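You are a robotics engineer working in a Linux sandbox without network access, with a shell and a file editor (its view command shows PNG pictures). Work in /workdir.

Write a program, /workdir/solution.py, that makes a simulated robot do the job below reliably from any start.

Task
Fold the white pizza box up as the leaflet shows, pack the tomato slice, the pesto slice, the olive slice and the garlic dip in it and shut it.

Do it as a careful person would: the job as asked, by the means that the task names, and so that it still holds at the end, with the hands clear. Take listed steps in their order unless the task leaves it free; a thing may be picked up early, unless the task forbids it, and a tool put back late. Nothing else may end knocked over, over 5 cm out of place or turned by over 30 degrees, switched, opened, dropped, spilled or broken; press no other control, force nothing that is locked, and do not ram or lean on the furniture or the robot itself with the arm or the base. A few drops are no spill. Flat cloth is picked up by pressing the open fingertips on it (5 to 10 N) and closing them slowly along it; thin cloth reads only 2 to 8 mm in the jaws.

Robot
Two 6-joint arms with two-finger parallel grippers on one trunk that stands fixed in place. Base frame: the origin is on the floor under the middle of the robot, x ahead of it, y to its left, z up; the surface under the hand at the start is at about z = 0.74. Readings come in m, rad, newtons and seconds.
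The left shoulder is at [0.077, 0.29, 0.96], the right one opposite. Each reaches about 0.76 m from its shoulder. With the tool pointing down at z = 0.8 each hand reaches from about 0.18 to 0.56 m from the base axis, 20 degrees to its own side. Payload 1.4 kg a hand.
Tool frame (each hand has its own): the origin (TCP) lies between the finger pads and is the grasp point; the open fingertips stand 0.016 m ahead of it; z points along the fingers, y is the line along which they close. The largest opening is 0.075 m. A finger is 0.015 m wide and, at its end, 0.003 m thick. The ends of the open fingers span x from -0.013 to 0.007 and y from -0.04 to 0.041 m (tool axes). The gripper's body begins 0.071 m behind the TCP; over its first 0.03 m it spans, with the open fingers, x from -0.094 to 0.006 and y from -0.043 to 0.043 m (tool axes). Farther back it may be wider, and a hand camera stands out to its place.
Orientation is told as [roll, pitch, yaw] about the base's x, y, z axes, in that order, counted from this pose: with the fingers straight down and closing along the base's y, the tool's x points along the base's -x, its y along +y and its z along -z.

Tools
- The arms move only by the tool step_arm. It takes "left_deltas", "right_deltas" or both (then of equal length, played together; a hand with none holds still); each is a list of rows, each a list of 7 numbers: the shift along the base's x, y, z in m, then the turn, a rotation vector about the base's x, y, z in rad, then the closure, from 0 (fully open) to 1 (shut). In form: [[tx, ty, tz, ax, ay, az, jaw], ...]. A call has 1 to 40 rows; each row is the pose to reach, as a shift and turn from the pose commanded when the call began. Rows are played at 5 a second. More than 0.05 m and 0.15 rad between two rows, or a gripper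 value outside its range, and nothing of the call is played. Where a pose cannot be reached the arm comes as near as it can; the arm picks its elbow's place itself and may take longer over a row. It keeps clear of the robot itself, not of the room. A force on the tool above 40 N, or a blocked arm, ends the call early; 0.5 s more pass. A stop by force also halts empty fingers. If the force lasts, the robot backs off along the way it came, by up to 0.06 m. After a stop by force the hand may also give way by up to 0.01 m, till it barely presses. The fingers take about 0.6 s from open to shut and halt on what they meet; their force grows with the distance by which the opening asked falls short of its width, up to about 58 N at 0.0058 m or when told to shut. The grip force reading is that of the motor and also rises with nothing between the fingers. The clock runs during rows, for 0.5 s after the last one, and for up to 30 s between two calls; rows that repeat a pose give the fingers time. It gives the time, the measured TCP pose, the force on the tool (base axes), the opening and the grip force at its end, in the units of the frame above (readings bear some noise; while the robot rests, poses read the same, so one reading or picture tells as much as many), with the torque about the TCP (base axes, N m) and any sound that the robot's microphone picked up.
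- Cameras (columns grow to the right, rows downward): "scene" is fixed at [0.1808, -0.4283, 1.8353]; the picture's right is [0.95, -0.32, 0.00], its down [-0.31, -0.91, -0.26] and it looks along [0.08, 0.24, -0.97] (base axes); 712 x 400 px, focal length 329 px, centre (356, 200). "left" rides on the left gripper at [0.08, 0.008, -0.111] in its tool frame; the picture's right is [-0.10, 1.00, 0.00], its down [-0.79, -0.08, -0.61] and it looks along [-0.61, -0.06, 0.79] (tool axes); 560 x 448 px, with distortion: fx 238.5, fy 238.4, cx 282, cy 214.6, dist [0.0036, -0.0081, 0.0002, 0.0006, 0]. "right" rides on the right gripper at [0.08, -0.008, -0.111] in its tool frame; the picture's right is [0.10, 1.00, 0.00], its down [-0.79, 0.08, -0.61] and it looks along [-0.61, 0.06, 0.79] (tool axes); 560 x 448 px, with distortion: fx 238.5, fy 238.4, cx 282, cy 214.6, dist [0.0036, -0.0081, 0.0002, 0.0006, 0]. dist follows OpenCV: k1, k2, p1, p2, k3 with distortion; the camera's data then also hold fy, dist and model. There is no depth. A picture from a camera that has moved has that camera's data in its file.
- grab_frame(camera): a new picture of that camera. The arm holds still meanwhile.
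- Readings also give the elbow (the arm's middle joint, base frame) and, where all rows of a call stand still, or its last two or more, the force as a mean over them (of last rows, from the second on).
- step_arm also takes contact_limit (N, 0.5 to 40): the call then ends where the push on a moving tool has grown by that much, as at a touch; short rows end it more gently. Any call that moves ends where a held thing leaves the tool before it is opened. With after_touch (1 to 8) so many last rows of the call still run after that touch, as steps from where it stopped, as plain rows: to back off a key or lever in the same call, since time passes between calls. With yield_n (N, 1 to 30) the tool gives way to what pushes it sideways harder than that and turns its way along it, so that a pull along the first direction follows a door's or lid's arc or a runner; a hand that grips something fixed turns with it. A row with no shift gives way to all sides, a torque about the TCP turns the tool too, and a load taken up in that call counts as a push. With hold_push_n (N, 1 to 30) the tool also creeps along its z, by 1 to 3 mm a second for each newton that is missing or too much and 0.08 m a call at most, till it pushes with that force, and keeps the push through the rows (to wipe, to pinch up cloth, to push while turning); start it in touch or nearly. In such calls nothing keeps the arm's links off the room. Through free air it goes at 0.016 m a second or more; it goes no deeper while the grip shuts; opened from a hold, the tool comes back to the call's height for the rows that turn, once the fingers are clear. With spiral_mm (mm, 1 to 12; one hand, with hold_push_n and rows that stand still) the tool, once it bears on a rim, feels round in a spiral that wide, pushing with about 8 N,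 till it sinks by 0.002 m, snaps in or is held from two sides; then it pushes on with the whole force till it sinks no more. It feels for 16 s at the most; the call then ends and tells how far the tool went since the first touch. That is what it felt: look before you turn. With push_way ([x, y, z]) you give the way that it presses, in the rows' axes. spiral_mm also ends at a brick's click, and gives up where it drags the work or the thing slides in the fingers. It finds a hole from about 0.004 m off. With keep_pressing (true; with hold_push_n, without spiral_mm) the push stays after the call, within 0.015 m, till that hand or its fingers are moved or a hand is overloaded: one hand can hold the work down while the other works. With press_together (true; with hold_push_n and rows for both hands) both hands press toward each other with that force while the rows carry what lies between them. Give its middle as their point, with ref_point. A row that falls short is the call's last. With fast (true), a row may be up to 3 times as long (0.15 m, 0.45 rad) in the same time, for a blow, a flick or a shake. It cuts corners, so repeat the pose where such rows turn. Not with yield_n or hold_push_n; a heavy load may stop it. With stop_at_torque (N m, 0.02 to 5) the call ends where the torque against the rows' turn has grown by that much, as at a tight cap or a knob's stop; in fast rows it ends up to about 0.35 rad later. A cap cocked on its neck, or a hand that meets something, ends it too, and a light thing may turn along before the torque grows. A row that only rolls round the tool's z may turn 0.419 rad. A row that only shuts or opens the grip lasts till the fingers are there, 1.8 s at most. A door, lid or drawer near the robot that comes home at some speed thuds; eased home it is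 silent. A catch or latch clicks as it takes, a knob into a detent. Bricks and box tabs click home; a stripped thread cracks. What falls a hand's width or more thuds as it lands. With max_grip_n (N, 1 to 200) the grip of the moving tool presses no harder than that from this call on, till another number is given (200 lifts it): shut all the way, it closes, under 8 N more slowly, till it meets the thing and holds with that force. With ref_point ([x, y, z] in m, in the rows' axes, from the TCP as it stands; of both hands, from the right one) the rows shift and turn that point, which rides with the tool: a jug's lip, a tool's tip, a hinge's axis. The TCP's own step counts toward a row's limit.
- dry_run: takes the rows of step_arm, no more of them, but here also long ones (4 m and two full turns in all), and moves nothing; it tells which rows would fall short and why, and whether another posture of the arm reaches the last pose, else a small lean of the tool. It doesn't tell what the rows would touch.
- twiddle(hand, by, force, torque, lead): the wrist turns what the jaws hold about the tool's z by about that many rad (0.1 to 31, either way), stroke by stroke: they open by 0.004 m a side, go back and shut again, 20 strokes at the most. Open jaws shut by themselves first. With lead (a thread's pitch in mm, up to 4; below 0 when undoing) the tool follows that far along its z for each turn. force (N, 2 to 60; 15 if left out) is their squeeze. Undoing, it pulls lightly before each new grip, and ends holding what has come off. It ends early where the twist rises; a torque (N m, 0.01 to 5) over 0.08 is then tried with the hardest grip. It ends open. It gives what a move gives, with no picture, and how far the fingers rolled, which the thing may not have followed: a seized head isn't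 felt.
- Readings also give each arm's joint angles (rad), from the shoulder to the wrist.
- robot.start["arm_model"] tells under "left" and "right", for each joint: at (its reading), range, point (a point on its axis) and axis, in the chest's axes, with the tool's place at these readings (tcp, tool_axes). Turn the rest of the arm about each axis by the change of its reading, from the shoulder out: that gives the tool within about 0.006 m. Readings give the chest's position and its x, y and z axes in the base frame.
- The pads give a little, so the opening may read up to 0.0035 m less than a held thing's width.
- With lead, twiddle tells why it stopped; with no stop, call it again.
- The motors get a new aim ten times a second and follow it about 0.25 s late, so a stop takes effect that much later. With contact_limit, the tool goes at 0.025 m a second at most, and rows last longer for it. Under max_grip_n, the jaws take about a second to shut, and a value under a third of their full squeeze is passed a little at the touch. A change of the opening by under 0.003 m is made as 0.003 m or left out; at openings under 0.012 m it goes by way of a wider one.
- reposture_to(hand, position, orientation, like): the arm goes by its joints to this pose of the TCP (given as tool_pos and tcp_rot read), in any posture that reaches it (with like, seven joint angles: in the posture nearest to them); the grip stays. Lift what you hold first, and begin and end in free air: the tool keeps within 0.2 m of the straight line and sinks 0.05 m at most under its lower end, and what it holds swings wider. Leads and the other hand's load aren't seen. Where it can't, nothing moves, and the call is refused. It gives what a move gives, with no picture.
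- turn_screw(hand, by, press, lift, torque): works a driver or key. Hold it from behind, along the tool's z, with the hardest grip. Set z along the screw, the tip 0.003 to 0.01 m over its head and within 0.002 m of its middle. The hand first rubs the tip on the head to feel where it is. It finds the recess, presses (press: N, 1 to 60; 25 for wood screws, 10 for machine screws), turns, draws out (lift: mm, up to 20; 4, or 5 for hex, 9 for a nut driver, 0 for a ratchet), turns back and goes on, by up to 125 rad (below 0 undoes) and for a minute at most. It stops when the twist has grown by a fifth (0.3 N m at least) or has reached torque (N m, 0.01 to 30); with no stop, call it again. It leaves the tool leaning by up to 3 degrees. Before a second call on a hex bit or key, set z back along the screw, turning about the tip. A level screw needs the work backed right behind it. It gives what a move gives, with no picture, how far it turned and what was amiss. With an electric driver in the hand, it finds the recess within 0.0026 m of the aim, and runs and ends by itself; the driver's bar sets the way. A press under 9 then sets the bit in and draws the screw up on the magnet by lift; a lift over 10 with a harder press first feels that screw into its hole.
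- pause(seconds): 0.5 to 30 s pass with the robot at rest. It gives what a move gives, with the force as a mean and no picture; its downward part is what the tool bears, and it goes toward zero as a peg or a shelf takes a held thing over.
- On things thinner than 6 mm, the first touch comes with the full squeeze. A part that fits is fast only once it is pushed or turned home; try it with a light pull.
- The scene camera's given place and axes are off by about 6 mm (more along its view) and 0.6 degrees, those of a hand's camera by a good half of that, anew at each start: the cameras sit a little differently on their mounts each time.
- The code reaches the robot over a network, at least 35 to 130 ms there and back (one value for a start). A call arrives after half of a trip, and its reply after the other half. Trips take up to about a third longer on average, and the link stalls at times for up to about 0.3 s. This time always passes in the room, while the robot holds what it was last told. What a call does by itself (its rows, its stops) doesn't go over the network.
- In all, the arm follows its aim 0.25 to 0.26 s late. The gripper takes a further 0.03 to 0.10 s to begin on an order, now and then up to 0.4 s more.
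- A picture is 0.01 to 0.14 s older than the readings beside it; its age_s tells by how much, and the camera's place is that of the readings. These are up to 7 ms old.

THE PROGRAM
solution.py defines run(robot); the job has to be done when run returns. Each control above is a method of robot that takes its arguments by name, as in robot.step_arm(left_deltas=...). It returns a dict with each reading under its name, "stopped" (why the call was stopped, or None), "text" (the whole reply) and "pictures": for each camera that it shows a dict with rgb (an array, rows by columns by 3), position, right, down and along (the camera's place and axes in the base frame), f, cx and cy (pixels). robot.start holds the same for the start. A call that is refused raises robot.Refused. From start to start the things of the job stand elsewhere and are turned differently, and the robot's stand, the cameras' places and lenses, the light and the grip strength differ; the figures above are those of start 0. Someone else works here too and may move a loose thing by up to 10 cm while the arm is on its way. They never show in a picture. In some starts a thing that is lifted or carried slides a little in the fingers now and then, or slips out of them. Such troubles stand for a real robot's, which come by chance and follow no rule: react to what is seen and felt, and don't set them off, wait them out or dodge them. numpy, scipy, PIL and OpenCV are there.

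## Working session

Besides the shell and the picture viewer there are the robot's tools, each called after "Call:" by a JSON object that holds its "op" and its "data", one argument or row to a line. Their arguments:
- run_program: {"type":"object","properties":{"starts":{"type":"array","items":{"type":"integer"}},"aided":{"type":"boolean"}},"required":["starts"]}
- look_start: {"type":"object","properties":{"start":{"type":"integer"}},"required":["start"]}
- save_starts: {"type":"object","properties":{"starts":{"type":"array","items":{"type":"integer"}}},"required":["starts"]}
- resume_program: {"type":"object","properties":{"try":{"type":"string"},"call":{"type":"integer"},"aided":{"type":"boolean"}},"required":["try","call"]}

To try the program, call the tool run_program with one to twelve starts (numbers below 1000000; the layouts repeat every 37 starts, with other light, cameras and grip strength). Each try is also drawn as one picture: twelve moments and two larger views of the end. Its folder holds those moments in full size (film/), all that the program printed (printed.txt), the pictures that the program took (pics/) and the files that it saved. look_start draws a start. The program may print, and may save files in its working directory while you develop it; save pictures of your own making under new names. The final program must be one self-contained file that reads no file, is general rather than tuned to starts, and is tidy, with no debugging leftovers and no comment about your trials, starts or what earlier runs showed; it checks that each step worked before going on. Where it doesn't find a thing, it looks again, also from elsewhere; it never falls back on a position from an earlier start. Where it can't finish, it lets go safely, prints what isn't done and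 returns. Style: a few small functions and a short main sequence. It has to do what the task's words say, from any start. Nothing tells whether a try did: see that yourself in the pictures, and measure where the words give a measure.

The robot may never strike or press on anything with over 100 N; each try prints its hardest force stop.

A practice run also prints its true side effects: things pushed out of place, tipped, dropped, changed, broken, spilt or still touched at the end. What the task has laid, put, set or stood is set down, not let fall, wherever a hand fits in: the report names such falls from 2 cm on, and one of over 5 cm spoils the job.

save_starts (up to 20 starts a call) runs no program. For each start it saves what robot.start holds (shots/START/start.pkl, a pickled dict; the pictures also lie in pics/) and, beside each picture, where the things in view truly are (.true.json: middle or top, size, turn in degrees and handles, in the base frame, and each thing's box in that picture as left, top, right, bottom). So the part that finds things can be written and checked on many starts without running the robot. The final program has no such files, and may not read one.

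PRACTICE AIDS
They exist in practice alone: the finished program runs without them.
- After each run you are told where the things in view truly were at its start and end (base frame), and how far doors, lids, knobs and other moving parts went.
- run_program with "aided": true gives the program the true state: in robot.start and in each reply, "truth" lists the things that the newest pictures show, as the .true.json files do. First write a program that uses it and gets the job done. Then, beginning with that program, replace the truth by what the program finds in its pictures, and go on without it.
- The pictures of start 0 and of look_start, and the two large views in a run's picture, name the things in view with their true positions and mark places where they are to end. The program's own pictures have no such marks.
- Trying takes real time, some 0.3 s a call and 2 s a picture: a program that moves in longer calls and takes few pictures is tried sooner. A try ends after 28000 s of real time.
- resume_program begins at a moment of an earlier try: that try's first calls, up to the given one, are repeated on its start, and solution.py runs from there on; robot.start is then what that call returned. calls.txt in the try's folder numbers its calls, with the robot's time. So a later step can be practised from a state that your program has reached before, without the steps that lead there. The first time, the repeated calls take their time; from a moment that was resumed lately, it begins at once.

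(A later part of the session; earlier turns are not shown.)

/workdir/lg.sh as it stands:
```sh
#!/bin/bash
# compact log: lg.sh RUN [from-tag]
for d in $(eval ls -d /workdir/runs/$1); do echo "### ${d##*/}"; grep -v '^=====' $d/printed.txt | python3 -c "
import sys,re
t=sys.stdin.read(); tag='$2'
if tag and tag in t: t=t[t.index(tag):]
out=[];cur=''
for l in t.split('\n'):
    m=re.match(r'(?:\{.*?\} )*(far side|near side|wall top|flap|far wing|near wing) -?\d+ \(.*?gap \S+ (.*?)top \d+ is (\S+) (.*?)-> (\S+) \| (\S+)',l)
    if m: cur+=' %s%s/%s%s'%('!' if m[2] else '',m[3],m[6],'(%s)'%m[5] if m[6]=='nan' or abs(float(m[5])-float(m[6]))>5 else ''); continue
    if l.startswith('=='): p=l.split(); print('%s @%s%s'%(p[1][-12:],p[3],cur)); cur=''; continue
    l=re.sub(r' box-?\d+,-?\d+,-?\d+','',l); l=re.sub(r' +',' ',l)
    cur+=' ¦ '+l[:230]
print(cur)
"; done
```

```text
truly, at the start (base frame, m): white pizza box middle [0.375, -0.07, 0.741], turned 166.0 degrees; tomato slice middle [0.257, 0.181, 0.749], turned 94.0 degrees; white pizza box inside top [0.375, -0.072, 0.743], turned 166.0 degrees; pesto slice middle [0.425, 0.394, 0.749], turned -91.0 degrees; olive slice middle [0.442, 0.195, 0.749], turned 54.0 degrees; garlic dip middle [0.54, 0.325, 0.751], turned 80.0 degrees; white pizza box right side middle [0.261, -0.041, 0.741], turned to 0.0 degrees (shut 90.0, open 0.0); white pizza box right front ear middle [0.291, 0.078, 0.741], turned to -0.0 degrees (shut 90.0, open 0.0); white pizza box front wall middle [0.406, 0.05, 0.741], turned to -0.0 degrees (shut 90.0, open 0.0); white pizza box right back ear middle [0.231, -0.16, 0.741], turned to 0.0 degrees (shut 90.0, open 0.0); white pizza box wall top middle [0.413, 0.079, 0.741], turned to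 -0.0 degrees (shut 90.0, open 0.0); white pizza box inner wall middle [0.42, 0.107, 0.741], turned to -0.0 degrees (shut 90.0, open 0.0); white pizza box back wall middle [0.345, -0.19, 0.741], turned to -0.0 degrees (shut 90.0, open 0.0); white pizza box left side middle [0.49, -0.099, 0.741], turned to 0.0 degrees (shut 90.0, open 0.0); white pizza box left front ear middle [0.52, 0.02, 0.741], turned to -0.0 degrees (shut 90.0, open 0.0); white pizza box right lid wing middle [0.211, -0.281, 0.741], turned to 0.0 degrees (shut 90.0, open 0.0)
truly, at the end (base frame, m): white pizza box middle [0.379, -0.1, 0.741], turned -180.0 degrees; tomato slice middle [0.43, -0.128, 0.752], turned 0.0 degrees; white pizza box inside top [0.379, -0.101, 0.743], turned -180.0 degrees; pesto slice middle [0.324, -0.129, 0.752], turned -179.0 degrees; olive slice middle [0.378, -0.079, 0.752], turned 0.0 degrees; garlic dip middle [0.378, -0.169, 0.754], turned 51.0 degrees; white pizza box right back ear middle [0.317, -0.193, 0.768], turned to 89.9 degrees (shut 90.0, open 0.0); white pizza box back wall middle [0.379, -0.196, 0.768], turned to 90.4 degrees (shut 90.0, open 0.0); white pizza box left back ear middle [0.441, -0.193, 0.768], turned to 90.4 degrees (shut 90.0, open 0.0); white pizza box right lid wing middle [0.291, -0.102, 0.77], turned to 88.0 degrees (shut 90.0, open 0.0); white pizza box lid middle [0.379, -0.104, 0.791], turned to 91.7 degrees (shut 90.0, open 0.0); white pizza box right side middle [0.287, -0.1, 0.768], turned to 89.5 degrees (shut 90.0, open 0.0); white pizza box wall top middle [0.379, -0.006, 0.795], turned to 87.6 degrees (shut 90.0, open 0.0); white pizza box right front ear middle [0.316, -0.006, 0.768], turned to 89.6 degrees (shut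 90.0, open 0.0); white pizza box front wall middle [0.379, -0.003, 0.768], turned to 89.5 degrees (shut 90.0, open 0.0); white pizza box inner wall middle [0.379, -0.01, 0.769], turned to 91.6 degrees (shut 90.0, open 0.0)
truly, parts that move: white pizza box right side turns from 90 (shut) to 0 (open) degrees: 0 at the start, 0 to 147.9 on the way, 89.5 at the end; white pizza box right front ear turns from 90 (shut) to 0 (open) degrees: -0 at the start, -27.8 to 145.9 on the way, 89.6 at the end; white pizza box front wall turns from 90 (shut) to 0 (open) degrees: -0 at the start, -0.1 to 90.6 on the way, 89.5 at the end; white pizza box right back ear turns from 90 (shut) to 0 (open) degrees: 0 at the start, -11.9 to 147.7 on the way, 89.9 at the end; white pizza box wall top turns from 90 (shut) to 0 (open) degrees: -0 at the start, -0.1 to 89.4 on the way, 87.6 at the end; white pizza box inner wall turns from 90 (shut) to 0 (open) degrees: -0 at the start, -0.1 to 122.4 on the way, 91.6 at the end; white pizza box back wall turns from 90 (shut) to 0 (open) degrees: -0 at the start, -0.3 to 90.4 on the way, 90.4 at the end; white pizza box left side turns from 90 (shut) to 0 (open) degrees: 0 at the start, 0 to 138.3 on the way, 89.5 at the end
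================================================================================================================================================================================================================================================================================================================================================================================================================================================================================================================================================================================================================================================================================================================================================================================================================================================================================================================================================================================================================================================================================================================================================================================================================================================================================================================================================================================================================================================================================================================================================================================================================================================================================================================================================================================================================================================================================================================================================================================================================================================================================================================================================================================================================================================================================================================================================================================================================================================================================================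===================================================================================================

start 41: the program ran to its end; ended at 1570 s after 593 calls; force stops 2, the hardest at 40 N; side effects: none; picture: runs/074_start41/film.png
truly, at the start (base frame, m): white pizza box middle [0.393, -0.185, 0.741], turned -149.0 degrees; tomato slice middle [0.492, 0.042, 0.749], turned -101.0 degrees; white pizza box inside top [0.394, -0.187, 0.743], turned -149.0 degrees; pesto slice middle [0.406, 0.303, 0.749], turned -42.0 degrees; olive slice middle [0.609, 0.149, 0.749], turned -101.0 degrees; garlic dip middle [0.36, 0.176, 0.751], turned 168.0 degrees; white pizza box front wall middle [0.33, -0.079, 0.741], turned to -0.0 degrees (shut 90.0, open 0.0); white pizza box wall top middle [0.315, -0.054, 0.741], turned to -0.0 degrees (shut 90.0, open 0.0); white pizza box right front ear middle [0.229, -0.14, 0.741], turned to -0.0 degrees (shut 90.0, open 0.0); white pizza box inner wall middle [0.3, -0.028, 0.741], turned to 0.0 degrees (shut 90.0, open 0.0); white pizza box right side middle [0.291, -0.246, 0.741], turned to 0.0 degrees (shut 90.0, open 0.0); white pizza box left front ear middle [0.432, -0.02, 0.741], turned to -0.0 degrees (shut 90.0, open 0.0); white pizza box left side middle [0.495, -0.125, 0.741], turned to 0.0 degrees (shut 90.0, open 0.0); white pizza box back wall middle [0.456, -0.292, 0.741], turned to -0.0 degrees (shut 90.0, open 0.0); white pizza box right back ear middle [0.354, -0.351, 0.741], turned to 0.0 degrees (shut 90.0, open 0.0); white pizza box left back ear middle [0.557, -0.231, 0.741], turned to 0.0 degrees (shut 90.0, open 0.0)
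truly, at the end (base frame, m): white pizza box middle [0.394, -0.093, 0.741], turned 179.0 degrees; tomato slice middle [0.447, -0.119, 0.752], turned 179.0 degrees; white pizza box inside top [0.394, -0.095, 0.743], turned 179.0 degrees; pesto slice middle [0.339, -0.118, 0.752], turned -180.0 degrees; olive slice middle [0.396, -0.075, 0.752], turned 180.0 degrees; garlic dip middle [0.394, -0.162, 0.754], turned 120.0 degrees; white pizza box right back ear middle [0.331, -0.186, 0.768], turned to 89.5 degrees (shut 90.0, open 0.0); white pizza box back wall middle [0.393, -0.191, 0.768], turned to 87.5 degrees (shut 90.0, open 0.0); white pizza box left back ear middle [0.456, -0.187, 0.768], turned to 89.5 degrees (shut 90.0, open 0.0); white pizza box right lid wing middle [0.307, -0.096, 0.776], turned to 89.9 degrees (shut 90.0, open 0.0); white pizza box lid middle [0.394, -0.1, 0.796], turned to 91.2 degrees (shut 90.0, open 0.0); white pizza box right side middle [0.303, -0.092, 0.768], turned to 89.6 degrees (shut 90.0, open 0.0); white pizza box right front ear middle [0.333, 0.001, 0.768], turned to 89.6 degrees (shut 90.0, open 0.0); white pizza box wall top middle [0.395, 0.0, 0.795], turned to 80.2 degrees (shut 90.0, open 0.0); white pizza box front wall middle [0.395, 0.004, 0.768], turned to 89.6 degrees (shut 90.0, open 0.0); white pizza box inner wall middle [0.395, -0.004, 0.77], turned to 98.9 degrees (shut 90.0, open 0.0)
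truly, parts that move: white pizza box front wall turns from 90 (shut) to 0 (open) degrees: -0 at the start, -0.1 to 90.5 on the way, 89.6 at the end; white pizza box wall top turns from 90 (shut) to 0 (open) degrees: -0 at the start, -0 to 82 on the way, 80.2 at the end; white pizza box right front ear turns from 90 (shut) to 0 (open) degrees: -0 at the start, -18.3 to 141.3 on the way, 89.6 at the end; white pizza box inner wall turns from 90 (shut) to 0 (open) degrees: 0 at the start, 0 to 121.1 on the way, 98.9 at the end; white pizza box right side turns from 90 (shut) to 0 (open) degrees: 0 at the start, 0 to 144.4 on the way, 89.6 at the end; white pizza box left front ear turns from 90 (shut) to 0 (open) degrees: -0 at the start, -13.1 to 150.9 on the way, 89.6 at the end; white pizza box left side turns from 90 (shut) to 0 (open) degrees: 0 at the start, 0 to 142.4 on the way, 89.6 at the end; white pizza box back wall turns from 90 (shut) to 0 (open) degrees: -0 at the start, -0.2 to 87.5 on the way, 87.5 at the end
=============================================================================================================================================================================================================================================================================================================================================================================================================================================================================================================================================================================================================================================================================================================================================================================================================================================================================================================================================================================================================================================================================================================================================================================================================================================================================================================================================================================================================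======================================================================================================================================================================================================================================================================================================================================================================================================================================================================================================================================================================================================================================================================================================================================================================================================================================================================================================================================================================================================================================================================================================================================================================================
```

```bash
cd /workdir && ls && ./lg.sh '074_start{8,19,14,18,46}' "== raise_lid" | sed -E 's/\{see[^}]*\} //g' | cut -c1-1100
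```

```text
__pycache__
base.py
cal1.py
cal2.py
cal3.py
cal4.py
dev.py
e1.py
e2.py
e3.py
e4.py
e5.py
e6.py
e7.py
e8.py
e9.py
ed.py
final.py
flat.py
geo0.py
kin.py
lay.py
lg.sh
mk.sh
mont.py
mount.py
ov.py
p.sh
pics
prim.py
rect.py
runs
shots
smoke.py
solution.py
src
src_old1
src_old2
st1.py
start0
t1.py
t10.py
t11.py
t12.py
t13.py
t14.py
t15.py
t16.py
t17.py
t18.py
t19.py
t2.py
t20.py
t21.py
t22.py
t23.py
t24.py
t25.py
t26.py
t27.py
t28.py
t3.py
t4.py
t5.py
t6.py
t7.py
t8.py
t9.py
v
x0.py
x1.py
x2.py
x3.py
### 074_start14
raise_lid @621
packgarlic @640 ¦ gar 0.31 moved [0.2 3.2] err [0.2 6.2] gar 0.25 moved [0.4 1.6] err [0.5 7.8] (30, 0, 0) gap 50/7 ¦  in box 0.34 pull [-1.9 -4.4] true [ 2 -66 14 78 0]
packtomato @667 ¦ tom 0.23 moved [-0.5 -0.5] err [-0.5 6.5] tom 0.23 moved [ 0.3 -0.9] err [-0.2 5.6] (30, 0, 0) gap 44/2 ¦ [! 649 6 (left hand): LEFT] tom 0.23 moved [ 0.9 -2.2] err [1.3 6.6] tom 0.22 moved [-0.3 -1. ] err [0.9 5.6] (30, 0, 0) gap 43/4 ¦  in box 0.22 pull [1.4 1.6] true [ 54 -28 12 1 0]
packpestos @704 ¦ pes 0.24 moved [-0.5 1.9] err [-0.5 9.9] pes 0.22 moved [-0.3 2.6] err [-0.8 12.5] (30, 0, 0) gap 45/2 ¦ [! 675 10 (left hand): LEFT] pes 0.26 moved [-0.3 -3. ] err [2.6 8.8] pes 0.25 moved [-0.2 -0.2] err [2.4 8.6] (30, 0, 0) gap 44/3 ¦ [! 685 7 (left hand): LEFT] pes 0.28 moved [0.2 0.5] err [3.6 9.9] pes 0.30 moved [-0.5 -2.4] err [3.2 7.6] (30, 0, 0) gap 43/4 ¦  in box 0.27 pull [-1.4 -3.4] true [-53 -24 12 1 0]
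packolives @726 ¦ oli 0.13 moved [ 35.5 -52.4] err [ 0.5 13.5] oli 0.15 moved [1.5 1.9] err [ 2. 15.4] oli 0.11 moved [-0.3 1.4] err [ 1.7 16.8] (30, -24, 0) gap 38/3 ¦  seek left 84/230 -> 84/230 [-0.4 -1. -0.1] ¦  in box 0.19 pull [-1.3 1.8] true [ 1 19 12 1 0]
shut_lid @749 ¦ hold 2.4 tucked [ 0.2 1.2 -0.2] | nan 86 97 92 89 g0/44 F0,-1,2  ¦ push [-0.6 -7.1 -2.6] | nan 92 89 92 89 g0/44 F2,-2,21  ¦ -> 87 92 | 88 91 88 92 89 g75/0 F1,0,0 
 ¦ 
### 074_start18
raise_lid @576
packgarlic @592 ¦ gar 0.27 moved [ 0.2 -0.8] err [ 3.2 -2.8] gar 0.27 moved [-0.1 0.1] err [ 3.1 -2.7] (30, 0, 0) gap 50/6 ¦  in box 0.34 pull [-2. 1.9] true [ 1 -72 14 -76 0]
packtomato @608 ¦ tom 0.27 moved [-0.6 -3.4] err [ 3.4 -4.4] tom 0.26 moved [0.2 0.6] err [ 3.6 -3.8] (30, 0, 0) gap 44/2 ¦  in box 0.24 pull [ 2. -2.2] true [ 52 -25 12 1 0]
packpestos @626 ¦ pes 0.08 moved [ 1.4 -6.2] err [ 3.4 -4.2] pes 0.07 moved [ 0.9 -0.4] err [ 4.3 -4.6] (30, 0, 0) gap 38/4 ¦  in box -0.06 pull [-1.7 -1.6] true [-57 -23 12 1 0]
packolives @643 ¦ oli 0.30 moved [ 0.9 -6.1] err [ 5.9 -6.1] oli 0.30 moved [ 0.1 -0.4] err [ 6. -6.4] (30, -24, 0) gap 44/2 ¦  in box 0.29 pull [-1.8 -3.3] true [ 0 25 12 1 0]
shut_lid @665 ¦ hold 3.2 tucked [0.4 3.6 3.8] | nan 84 98 88 90 g0/41 F-2,0,3  ¦ push [-1.8 -4.8 -2.9] | nan 92 88 88 90 g0/41 F2,0,16  ¦ -> 90 92 | 90 92 88 88 90 g75/0 F1,0,0 
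 ¦ 
### 074_start19
raise_lid @468
packgarlic @484 ¦ gar 0.28 moved [-1.2 -0.2] err [-1.2 2.8] gar 0.24 moved [ 0.3 -0.8] err [-0.9 2.1] (30, 0, 0) gap 50/4 ¦  in box 0.32 pull [ 1.8 -0.1] true [ -3 -70 14 43 0]
packtomato @502 ¦ tom 0.25 moved [0.7 1.9] err [-1.3 4.4] tom 0.24 moved [0.2 2.1] err [-1.1 6.5] (30, 0, 0) gap 41/7 ¦  in box 0.27 pull [0.8 1. ] true [ 54 -29 12 1 0]
packpestos @519 ¦ pes 0.26 moved [-0.2 0.1] err [-1.2 5.1] pes 0.25 moved [-0. -0.] err [-1.2 5. ] (30, 0, 0) gap 45/2 ¦  in box 0.29 pull [-2.6 -2.3] true [-52 -25 12 1 0]
packolives @537 ¦ oli 0.27 moved [-0.4 2.3] err [-1.4 4.3] oli 0.27 moved [0.1 0.1] err [-1.3 4.4] (30, -24, 0) gap 45/2 ¦  in box 0.21 pull [-2.3 4.7] true [ 3 14 12 0 0]
shut_lid @557 ¦ hold 2.7 tucked [-0.1 2.6 2.1] | nan 84 92 91 88 g0/42 F-1,-1,2  ¦ push [-0.4 -5.1 -2.8] | nan 92 88 91 88 g0/42 F2,0,15  ¦ -> 92 87 | 88 92 88 91 88 g73/0 F-2,-1,-1 
 ¦ 
### 074_start46
raise_lid @514
packgarlic @540 ¦ gar 0.23 moved [-0.2 2.8] err [3.8 2.8] gar 0.22 moved [0.2 1.9] err [4. 4.6] (30, 0, 0) gap 50/4 ¦ [! 522 5 (left hand): LEFT] gar 0.25 moved [-1.4 -1. ] err [4. 3.] gar 0.20 moved [ 0.2 -0.8] err [4.2 2.2] (30, 0, 0) gap 50/6 ¦  in box 0.34 pull [-0.3 -0.9] true [ 0 -69 14 27 0]
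packtomato @556 ¦ tom 0.24 moved [-1.5 5.5] err [3.5 3.5] tom 0.20 moved [0.1 1.8] err [3.6 5.3] (30, 0, 0) gap 44/3 ¦  in box 0.26 pull [-0.1 2. ] true [ 54 -29 12 1 0]
packpestos @582 ¦ pes 0.25 moved [-2.1 1.7] err [2.9 2.7] pes 0.21 moved [0.2 3.5] err [3.1 6.2] (30, 0, 0) gap 45/2 ¦ [! 567 5 (left hand): LEFT] in box 0.30 pull [-12.5 4.6] true [-42 -32 11 -3 0] ¦  in box 0.29 pull [-5.6 3.4] true [-49 -31 11 -3 0] ¦  in box 0.30 pull [-5.1 3. ] true [-49 -31 11 -3 0]
packolives @598 ¦ oli 0.20 moved [-2.1 2.5] err [2.9 5.5] oli 0.25 moved [0.2 1.3] err [3.2 6.8] (30, -24, 0) gap 44/3 ¦  seek left 72/202 -> 70/191 [-1.1 -1.1 0.9] ¦  in box 0.27 pull [-1.6 3. ] true [ 1 17 12 1 0]
shut_lid @618 ¦ hold 2.6 tucked [0.4 0.9 0.7] | nan 84 96 92 89 g0/45 F0,0,1  ¦ push [-1.1 -5.5 -2.7] | nan 92 89 92 89 g0/45 F0,-1,18  ¦ -> 94 85 | 88 91 88 92 89 g75/0 F1,0,1 
 ¦ 
### 074_start8
raise_lid @469
packgarlic @485 ¦ gar 0.24 moved [0.2 1.2] err [4.3 1.3] gar 0.19 moved [0.3 1.1] err [4.5 2.4] (30, 0, 0) gap 50/6 ¦  in box 0.32 pull [-2. -0.8] true [ 1 -69 14 -79 0]
packtomato @503 ¦ tom 0.25 moved [1.7 1.5] err [3.4 2.3] tom 0.26 moved [ 0.1 -1.2] err [3.5 1.1] (30, 0, 0) gap 42/6 ¦  in box 0.28 pull [-0.6 0.5] true [ 55 -28 12 0 0]
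packpestos @519 ¦ pes 0.30 moved [-0.1 0.8] err [4.9 0.8] pes 0.29 moved [0.2 1.1] err [5.2 1.8] (30, 0, 0) gap 45/2 ¦  in box 0.30 pull [-1.5 -0.5] true [-52 -26 12 0 0]
packolives @559 ¦ oli 0.26 moved [2.7 1. ] err [5.7 3. ] oli 0.24 moved [-0.3 -0.2] err [5.4 2.8] (30, -24, 0) gap 45/2 ¦  seek left 32/215 -> 40/100 [ -17.8 -114.1 0.7] ¦ [! 533 4 (left hand): LEFT] seek left 2/177 -> 71/124 [ -26.4 -137.1 -2.4] ¦  in box -0.28 pull [ -16.5 -142.2] true [ 16 159 8 11 0] ¦ oli 0.14 moved [-1.1 2.9] err [7.6 5.9] oli 0.12 moved [0.2 1.7] err [7.8 7.6] (30, -24, 0) gap 41/2 ¦  in box 0.18 pull [-1.6 -0.2] true [ 0 19 11 1 0]
shut_lid @590 ¦ shifted [390.1 -90.2 2.8] | g75/0 F-4,0,1  ¦ hold 1.3 tucked [-0.3 2.7 1.8] | nan 84 93 88 91 g0/44 F-1,-1,2  ¦ push [-1.5 -5.1 -3. ] | nan 92 88 88 91 g0/44 F0,-1,16  ¦ -> 90 92 | 90 92 88 88 91 g75/0 F1,0,0 
 ¦ 
```

```bash
cd /workdir && cat src/h_food.py
```

```text
# ---------------------------------------------------------------- the food

# The hand leans toward its camera by tilt and to its right by roll, and grips `along` ahead of the food's middle.
Grip = namedtuple("Grip", "tilt along roll")
ANY_GRIP = [Grip(tilt, along, roll) for roll in (0, 8, -8) for along in (0, -15, 15) for tilt in (15, 0, 30, 42, -15)]
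PLACES = [(0, -71, 0, 0), (55.5, -28, 0, 14), (-55, -28, 0, -14), (0, 20, -24, 0)]          # in the box: X, Y, along, roll
ROW = np.array([(310, 252, -78), (389, 252, -78), (468, 252, -78), (547, 252, -78)])
ASIDE = 182                                                                                  # food beyond this y is out of the way


def food_points(name, place):
    """Points all over the top of a piece of food."""
    corners = outline(name)
    rim = np.vstack(np.linspace(corners, np.roll(corners, -1, 0), 1 if name == DIP else 15, endpoint=False))
    flat = np.vstack([rim * share for share in (1, 0.7, 0.4, 0.1)]) @ turn(Z, place[2])[:2, :2].T + place[:2]
    return np.c_[flat, np.full(len(flat), TABLE + 22)]


def food_room(job, name, points):
    """Least distance of points from the pieces of food other than this one."""
    others = [food_points(*food) for food in job.foods.items() if food[0] != name]
    return cdist(np.maximum(points, (-1e4, -1e4, TABLE + 22)), np.vstack([*others, np.zeros(3)])).min()


def spot_food(job, picture, name, middle, reach, level=0):
    """Score above the least that is believed, and place of a piece of food in a picture."""
    score, place = find_food(name, job.sight.prepare("left", picture), *job.sight.camera("left", picture, job.sight.state),
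                             middle, reach, level)
    return score - 0.58, place


def overhead(job, x, y):
    """A picture from the left hand, as steeply from above this place as the arm allows."""
    return job.snap("left", max(job.views("left", np.array([x, y, TABLE])), key=lambda aim: aim.point[2] - 30 * abs(aim.rot[1, 0])))


def survey(job, names):
    """Looks over the table from one place after another, till it has seen these pieces of food."""
    best = dict.fromkeys(names, 0)
    spots = [(430, 260), (430, 40), (580, 170), (280, 130), (300, 380), (500, 400), (300, -80), (540, -100)]
    for spot in [job.foods[name][:2] for name in names if name in job.foods] + spots + list(np.add(spots, 35)):
        picture = overhead(job, *spot)
        job.sight.new_slack(1.2)
        for name in names:
            score, place = spot_food(job, picture, name, spot, 250)
            if score > best[name]:
                best[name], job.foods[name] = score, place
        if min(best.values()) > 0:
            return
    raise Failed(f"the {min(best, key=best.get)} is not to be seen")


def still_there(job, name, aim, within):
    """Looks at a piece of food from close by; False if it has to be planned for anew."""
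    picture, old = job.snap("left", aim), job.foods[name]
    job.sight.new_slack(1.2)
    score, new = spot_food(job, picture, name, old, 110)
    note(None, f'{name[:3]} {score:.2f} moved {(new - old)[:2]} err {(new - job.robot.food(name))[:2]}', end=' ')
    unmoved = np.hypot(*(new - old)[:2]) < within and (name == DIP or abs(sin(new[2] - old[2])) < 0.15)
    if score < -0.25 * unmoved:
        survey(job, [name])
        return False
    job.foods[name] = new
    return unmoved


def hand_on(spot, grip, height=0.0, gap=0.0):
    """The hand round food that lies at spot (x, y, the hand's heading), or height above it."""
    frame, rise = turn(Z, spot[2]), 4.5 + 6 * abs(sin(grip.tilt)) + 33 * abs(sin(grip.roll))
    return Aim([*spot[:2], TABLE + rise + height] + frame @ X * (grip.along + 2 * sin(grip.tilt)),
               frame @ turn(X, grip.roll) @ turn(Y, -grip.tilt) @ DOWN, gap)


def carry_path(job, spot, goal, grip):
    """Aims that carry food level from spot to goal, no higher than the other food and the box's walls ask."""
    spots = np.linspace(spot, goal, 9)
    high = 72 if job.sight.angle("front wall") > 45 else 35
    return [hand_on(stop, grip, np.interp(np.hypot(*(stop - job.place)[:2]), (200, 250), (high, 35))) for stop in spots]


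def grasps(job, name, grips):
    """The spots and grips at which the left hand can take a piece of food."""
    x, y, yaw = job.foods[name]
    headings = range(-150, 121, 30) if name == DIP else [(yaw + turned + 200) % 360 - 200 for turned in (90, -90)]
    for grip in grips:
        for heading in sorted(headings, key=lambda heading: abs(heading + 60)):
            aims = [hand_on((x, y, heading), grip, height, gap) for height, gap in ((0, 68), (60, OPEN))]
            if job.arms["left"].margin(aims) > 0.06 and job.room(aims) > 8 and food_room(job, name, hand_at(aims[0])) > 3:
                yield (x, y, heading), grip


def plan_carry(job, name, grips, goals):
    """The first spot, grip and goal with which the left hand can carry a piece of food, or None."""
    return next(((spot, grip, np.array(goal, float)) for spot, grip in grasps(job, name, grips) for goal in goals
                 if job.arms["left"].margin(carry_path(job, spot, goal, grip) + [hand_on(goal, grip)]) > 0.04), None)


def fetch(job, name, spot, grip, goal):
    """Takes a piece of food and brings it over goal; False if it has moved or is not held any more."""
    arm = job.arms["left"]
    for height, within in ((60, 15), (HEIGHT[name] + 5, 7)):
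        if not still_there(job, name, hand_on(spot, grip, height, OPEN), within):
            return False
        x, y, yaw = job.foods[name]
        spot = x, y, spot[2] + (name != DIP) * ((yaw - spot[2]) % 180 - 90)
    arm.move([hand_on(spot, grip, HEIGHT[name] + 3, 68), hand_on(spot, grip, 0, 68)], speed=60, wait=0.2)
    arm.move([hand_on(spot, grip)], wait=2.4, grip=3.5)
    note(None, f'{tuple(grip)} gap {arm.gap:.0f}/{arm.reply["left_grip_force"]:.0f}')
    if 34 < arm.gap < 55 and arm.move(carry_path(job, spot, goal, grip), speed=150, wait=0.2) and arm.gap > 34:
        return True
    point, rot = arm.where()
    arm.move([Aim(point, rot, 68)] * 3 + [Aim(np.r_[point[:2], max(point[2], TABLE + 70)], rot, 68)], speed=120)
    survey(job, [name])
    return False


def set_down(job, name, goal, grip, level=0):
    arm = job.arms["left"]
    arm.move([hand_on(goal, grip, level + height) for height in (60 if level else 30, 12)], speed=90)
    arm.move([hand_on(goal, grip, level)], speed=40, wait=0.2)
    arm.move([hand_on(goal, grip, level, 58)] * 4 + [hand_on(goal, grip, level + 25, 58)], speed=50)
    arm.move([carry_path(job, goal, goal, grip)[0]._replace(gap=58)], speed=120)
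    job.foods[name] = np.add(goal, (0, 0, 90))


def slide_path(job, name, pull, rot, level=0):
    """Aims that draw a piece of food along by pull, under a light press of the fingertips."""
    lengthwise = (name != DIP) * (unit(pull) @ turn(Z, job.foods[name][2]) @ Y) ** 4
    spot = np.r_[job.foods[name][:2], TABLE + level + HEIGHT[name]] + (8 + 17 * lengthwise) * unit(pull)
    return [Aim(spot + share * pull + height * Z, rot, 12, (4, 0, TIP), push * (0.3 * share * unit(pull) - Z)) for share, height, push in
            ((0, 55, 0), (0, 10, 0), (0, 0, 0), (0, 0, 3), (0, 0, 3), (1, 0, 3), (1, 0, 3), (1, 2, 0), (1, 55, 0))]


def draw_in(job, name):
    """Slides a piece of food that no grip reaches toward the middle of the table."""
    middle = np.r_[job.foods[name][:2], TABLE]
    pulls = [turn(Z, swing) @ unit((400, 200, TABLE) - middle) * length for length in (70, 40) for swing in (0, 35, -35, 70, -70)]
    pull = max(pulls, key=lambda pull: min(food_room(job, name, food_points(name, job.foods[name]) + pull), 25))
    leans = [turn(Z, way) @ X * lean for lean in (10, 22, 34, 44) for way in range(0, 360, 30)]
    ways = [(hand, slide_path(job, name, pull, facing(bearing(hand, middle) + swing, lean)))
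            for hand in HANDS for lean in leans for swing in (0, 60, -60)]
    hand, path = max(ways, key=lambda way: min(job.arms[way[0]].margin(way[1][::2]), job.room(way[1][2:6:3]) / 100, 0.08))
    job.rest(other(hand))
    job.travel(hand, path[0])
    job.arms[hand].move(path[1:], speed=50)
    note(job, f'slid {pull} {job.robot.food(name) - job.foods[name]}', hand=hand)
    job.rest("right")
    survey(job, [name])


def park(job, names):
    """One step toward getting these pieces into the row beside the work, where they are easy to take."""
    if not any(any(grasps(job, name, ANY_GRIP)) for name in names):
        return draw_in(job, names[0])
    untidy = [name for name, place in job.foods.items() if place[1] > ASIDE and cdist([place[:2]], ROW[:, :2]).min() > 9]
    anywhere = [(x, y, heading) for y in (250, 290, 330) for heading in (-80, 0) for x in range(300, 560, 20)]
    for pieces, places in ((names, ROW), (untidy, ROW), (names, anywhere), (untidy, anywhere[::-1])):
        for name in pieces:
            goals = [goal for goal in places if food_room(job, name, food_points(name, np.add(goal, (0, 0, 90)))) > 20]
            plan = plan_carry(job, name, ANY_GRIP, goals)
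            if plan:
                return fetch(job, name, *plan) and set_down(job, name, plan[2], plan[1])
    draw_in(job, (untidy + names)[0])


def clear_table(job):
    survey(job, FOODS)
    for _ in range(16):
        stray = [name for name in FOODS if food_points(name, job.foods[name])[:, 1].min() < ASIDE]
        if not stray:
            return job.rest("left")
        park(job, sorted(stray, key=lambda name: -job.foods[name][1]))
    raise Failed("the food is still in the way")


def lies_in_place(job, name, x, y):
    """Looks whether a piece of food lies in the box, and slides it onto its place there if it is off."""
    for _ in range(3):
        picture = overhead(job, *job.at(x, y)[:2])
        job.sight.fit("left", [picture])
        score, job.foods[name] = spot_food(job, picture, name, job.at(x, y), 45, CARD)
        if score < -0.05:
            job.foods[name] = job.at(x, y)
            survey(job, [name])
        pull = np.r_[job.at(x, y)[:2] - job.foods[name][:2], 0]
        note(None, f'  in box {score:.2f} pull {(pull @ turn(Z, job.yaw))[:2]} true {job.robot.food(name, True)}')
        if np.hypot(*(job.foods[name] - job.place)[:2]) > 110:
            return False
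        if abs(pull @ job.way(1, 0)) < 3.8 and abs(pull @ job.way(0, 1)) < 6:
            break
        path = slide_path(job, name, pull, facing(job.yaw - 90, job.way(-x / 4, 28)), CARD)
        job.travel("left", path[0])
        job.arms["left"].move(path[1:], speed=30)
    return True


def pack(job, name, x, y, along, roll):
    """Sets a piece of food down at its place in the box."""
    def goal():
        return np.r_[job.at(x - roll / 10, y - along / 8)[:2], job.yaw - 90]

    job.rest("right")
    for _ in range(8):
        plan = plan_carry(job, name, [Grip(tilt, along, 0) for tilt in (30, 25, 34)], [goal()])
        if not plan:
            park(job, [name])
        elif fetch(job, name, *plan):
            spot, grip, over = plan
            job.sight.load = food_points(name, over + (0, 0, 90)) + 68 * Z
            try:
                job.approach("left", hand_on(over, grip, 72))
            except Failed:
                job.arms["left"].move(carry_path(job, over, spot, grip), speed=150)
                set_down(job, name, spot, grip)
                raise
            finally:
                job.sight.load = None
            set_down(job, name, goal(), grip._replace(roll=roll), CARD)
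            if lies_in_place(job, name, x, y):
                return
    raise Failed(f"the {name} is not packed")
```

```bash
cd /workdir && ls runs | tail -15; ls runs/074_start19 | head -30; grep -n "" runs/074_start19/calls.txt | sed -n '515,545p' | cut -c1-250; cat src/y_dev.py; cat x0.py
```

```text
073_start3
073_start5
073_start6
074_start13
074_start14
074_start18
074_start19
074_start2
074_start37
074_start38
074_start41
074_start46
074_start52
074_start7
074_start8
calls.txt
ck_clear_table.pkl
ck_creasefarsid.pkl
ck_creasefarwin.pkl
ck_creaseflap.pkl
ck_creasenearsi.pkl
ck_creasenearwi.pkl
ck_creasewallto.pkl
ck_fold_back_ears.pkl
ck_fold_front_earfar.pkl
ck_fold_front_earnear.pkl
ck_packgarlic.pkl
ck_packolives.pkl
ck_packpestos.pkl
ck_packtomato.pkl
ck_raise_lid.pkl
ck_roll_front.pkl
ck_shut_lid.pkl
film
film.png
fit_004.pkl
fit_007.pkl
fit_009.pkl
fit_011.pkl
fit_013.pkl
fit_015.pkl
fit_018.pkl
fit_020.pkl
fit_022.pkl
fit_024.pkl
515:515 1276.8 s step_arm
516:516 1278.9 s step_arm
517:517 1279.9 s step_arm
518:518 1283.7 s step_arm
519:519 1283.8 s grab_frame
520:520 1289.2 s step_arm
521:521 1290.2 s step_arm
522:522 1295.3 s step_arm
523:523 1296.3 s step_arm
524:524 1296.3 s grab_frame
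525:525 1297.5 s step_arm
526:526 1297.6 s grab_frame
527:527 1299.2 s step_arm
528:528 1303.5 s step_arm
529:529 1307.9 s step_arm
530:530 1308.9 s step_arm
531:531 1308.9 s grab_frame
532:532 1310.9 s step_arm
533:533 1312.7 s step_arm
534:534 1315.2 s step_arm
535:535 1316.2 s step_arm
536:536 1321.7 s step_arm
537:537 1321.8 s grab_frame
538:538 1328.0 s step_arm
539:539 1333.2 s step_arm
540:540 1333.3 s grab_frame
541:541 1334.5 s step_arm
542:542 1336.8 s step_arm
543:543 1338.1 s step_arm
544:544 1344.0 s step_arm
545:545 1352.3 s step_arm


import pickle, os, time, traceback
np.set_printoptions(precision=1, suppress=True, linewidth=170)
TRUE = {n: n.replace('far', 'left').replace('near', 'right').replace('wing', 'lid wing').replace('flap', 'lid flap') for n in NAMES}
class Spy:
    def __init__(s, robot): s.r, s.start, s.Refused, s.T, s.n, s.last = robot, robot.start, robot.Refused, {}, 0, robot.start; s.upd(robot.start)
    def upd(s, r):
        s.T.update({t['name'].replace('white pizza box ', ''): t for t in r.get('truth') or []})
        s.fresh = {t['name'].replace('white pizza box ', '') for t in r.get('truth') or []}
        if 'left_tool_pos' in r: s.last = r
    def __getattr__(s, k):
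        def call(**kw):
            r = getattr(s.r, k)(**kw); s.n += 1; s.upd(r)
            extra = [l[:150] for l in r['text'].split('\n') if k != 'grab_frame' and not l.startswith(('left_', 'right_', 'chest', 'time', 'stopped', 'stops so far')) and 'allow a turn' not in l and l.strip()]
            if r.get('stopped') or extra: print('[!', s.n, (r.get('stopped') or '').split(';')[0].split('(the read')[0].replace('stopped in row', '').replace('the held thing left the tool', 'LEFT')[:90], *extra, end='] ')
            return r
        return call
    def pick(s, n): return int(abs(s.start['left_tool_pos'][0]) * 1e4 + 0.5) % n
    def place(s):
        b = s.T.get('white pizza box')
        return np.array([b['centre'][0] * 1000, b['centre'][1] * 1000, b['yaw'] % 360 - 180]) if b else np.zeros(3)
    def food(s, n, box=False):
        t = s.T.get(n)
        if not t: return np.zeros(3)
        c = np.array(t['centre']) * 1000; b = s.place()
        if box: return np.r_[turn(Z, -b[2]) @ (c - (b[0], b[1], 740)), (t['yaw'] - b[2] + 90) % 180 - 90, t.get('tilt', 0)].round().astype(int)
        return np.array([c[0], c[1], t['yaw'] % 180])
    def angle(s, n): return s.T[TRUE[n]]['now'] if TRUE[n] in s.fresh and n != 'floor' else np.nan
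    def angles(s): return {n: round(s.angle(n)) for n in NAMES if abs(s.angle(n)) > 2}
def note(job, text, *names, hand='right', end='\n'):
    if text.startswith('MISHAP'):
        job.mishaps = getattr(job, 'mishaps', 0) + 1
        if job.mishaps > 3: print(text); print('=' * 2600); raise SystemExit
    if job is None: return print(text, end=end)
    s = job.robot; r = s.last
    print(text, '|', *['%.0f' % s.angle(n) for n in names], 'g%.0f/%.0f' % (r[hand + '_finger_gap'] * 1000, r[hand + '_grip_force']), 'F%d,%d,%d' % tuple(np.round(r[hand + '_force'])), 'box%d,%d,%d' % tuple(s.place().round(0)), s.T.get('white pizza box', {}).get('tilt') or '')
_fit = Sight.fit
def fit(self, name, picture, **kw):
    before = (self.state.copy(), self.cover.copy()); self.met = np.zeros(1); ok = _fit(self, name, picture, **kw); s = self.robot
    true = np.array([s.angle(k) for k in NAMES]); err = self.state[ANGLES] - true
    pickle.dump((name, picture, before, self.mount, s.place(), true), open('fit_%03d.pkl' % s.n, 'wb'))
    if not ok or np.nanmax(np.r_[0, abs(err)]) > 9.5: print('{see', s.n, name[0], '%d/%d' % (self.met.sum(), len(self.met)), self.state[PLACE] - s.place(), *['%s %.0f%+.0f' % (k, t, e) for k, t, e in zip(NAMES, true.tolist(), err.tolist()) if abs(e) > 9.5], end='} ')
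    return ok
Sight.fit = fit
T0 = time.time()
def save(job, tag):
    print('== %s call %d t %.0f' % (tag, job.robot.n, job.robot.last['time']))
    pickle.dump(dict(state=job.sight.state, cover=job.sight.cover, mount=job.sight.mount, lens=job.sight.lens, n=job.robot.n, extra={k: v for k, v in job.__dict__.items() if k not in ('robot', 'sight', 'arms', 'look')},
                     arms={h: (a.ordered, a.ordered_gap, {k: v for k, v in a.reply.items() if k != 'pictures'}) for h, a in job.arms.items()}), open('ck_%s.pkl' % tag, 'wb'))
def load(robot, path):
    c = pickle.load(open('/workdir/runs/' + path + '.pkl', 'rb')); job = Job.__new__(Job); job.robot = Spy(robot); job.sight = Sight(job.robot); job.robot.n = c['n']
    job.sight.state[:], job.sight.cover, job.sight.mount = c['state'], c['cover'], c['mount']; job.sight.lens = c['lens']; job.arms = {}; job.foods = {}; job.__dict__.update(c['extra'])
    for h in HANDS:
        a = job.arms[h] = Arm.__new__(Arm); a.trim = np.zeros(3); a.clicks = 0; a.grip = 200; a.robot, a.hand, a.fault = job.robot, h, job.sight.state[FAULT[h]]; a.ordered, a.ordered_gap, a.reply = c['arms'][h]
    return job
_run = run
def run(robot):
    _run(Spy(robot)); print('=' * 2600)
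```

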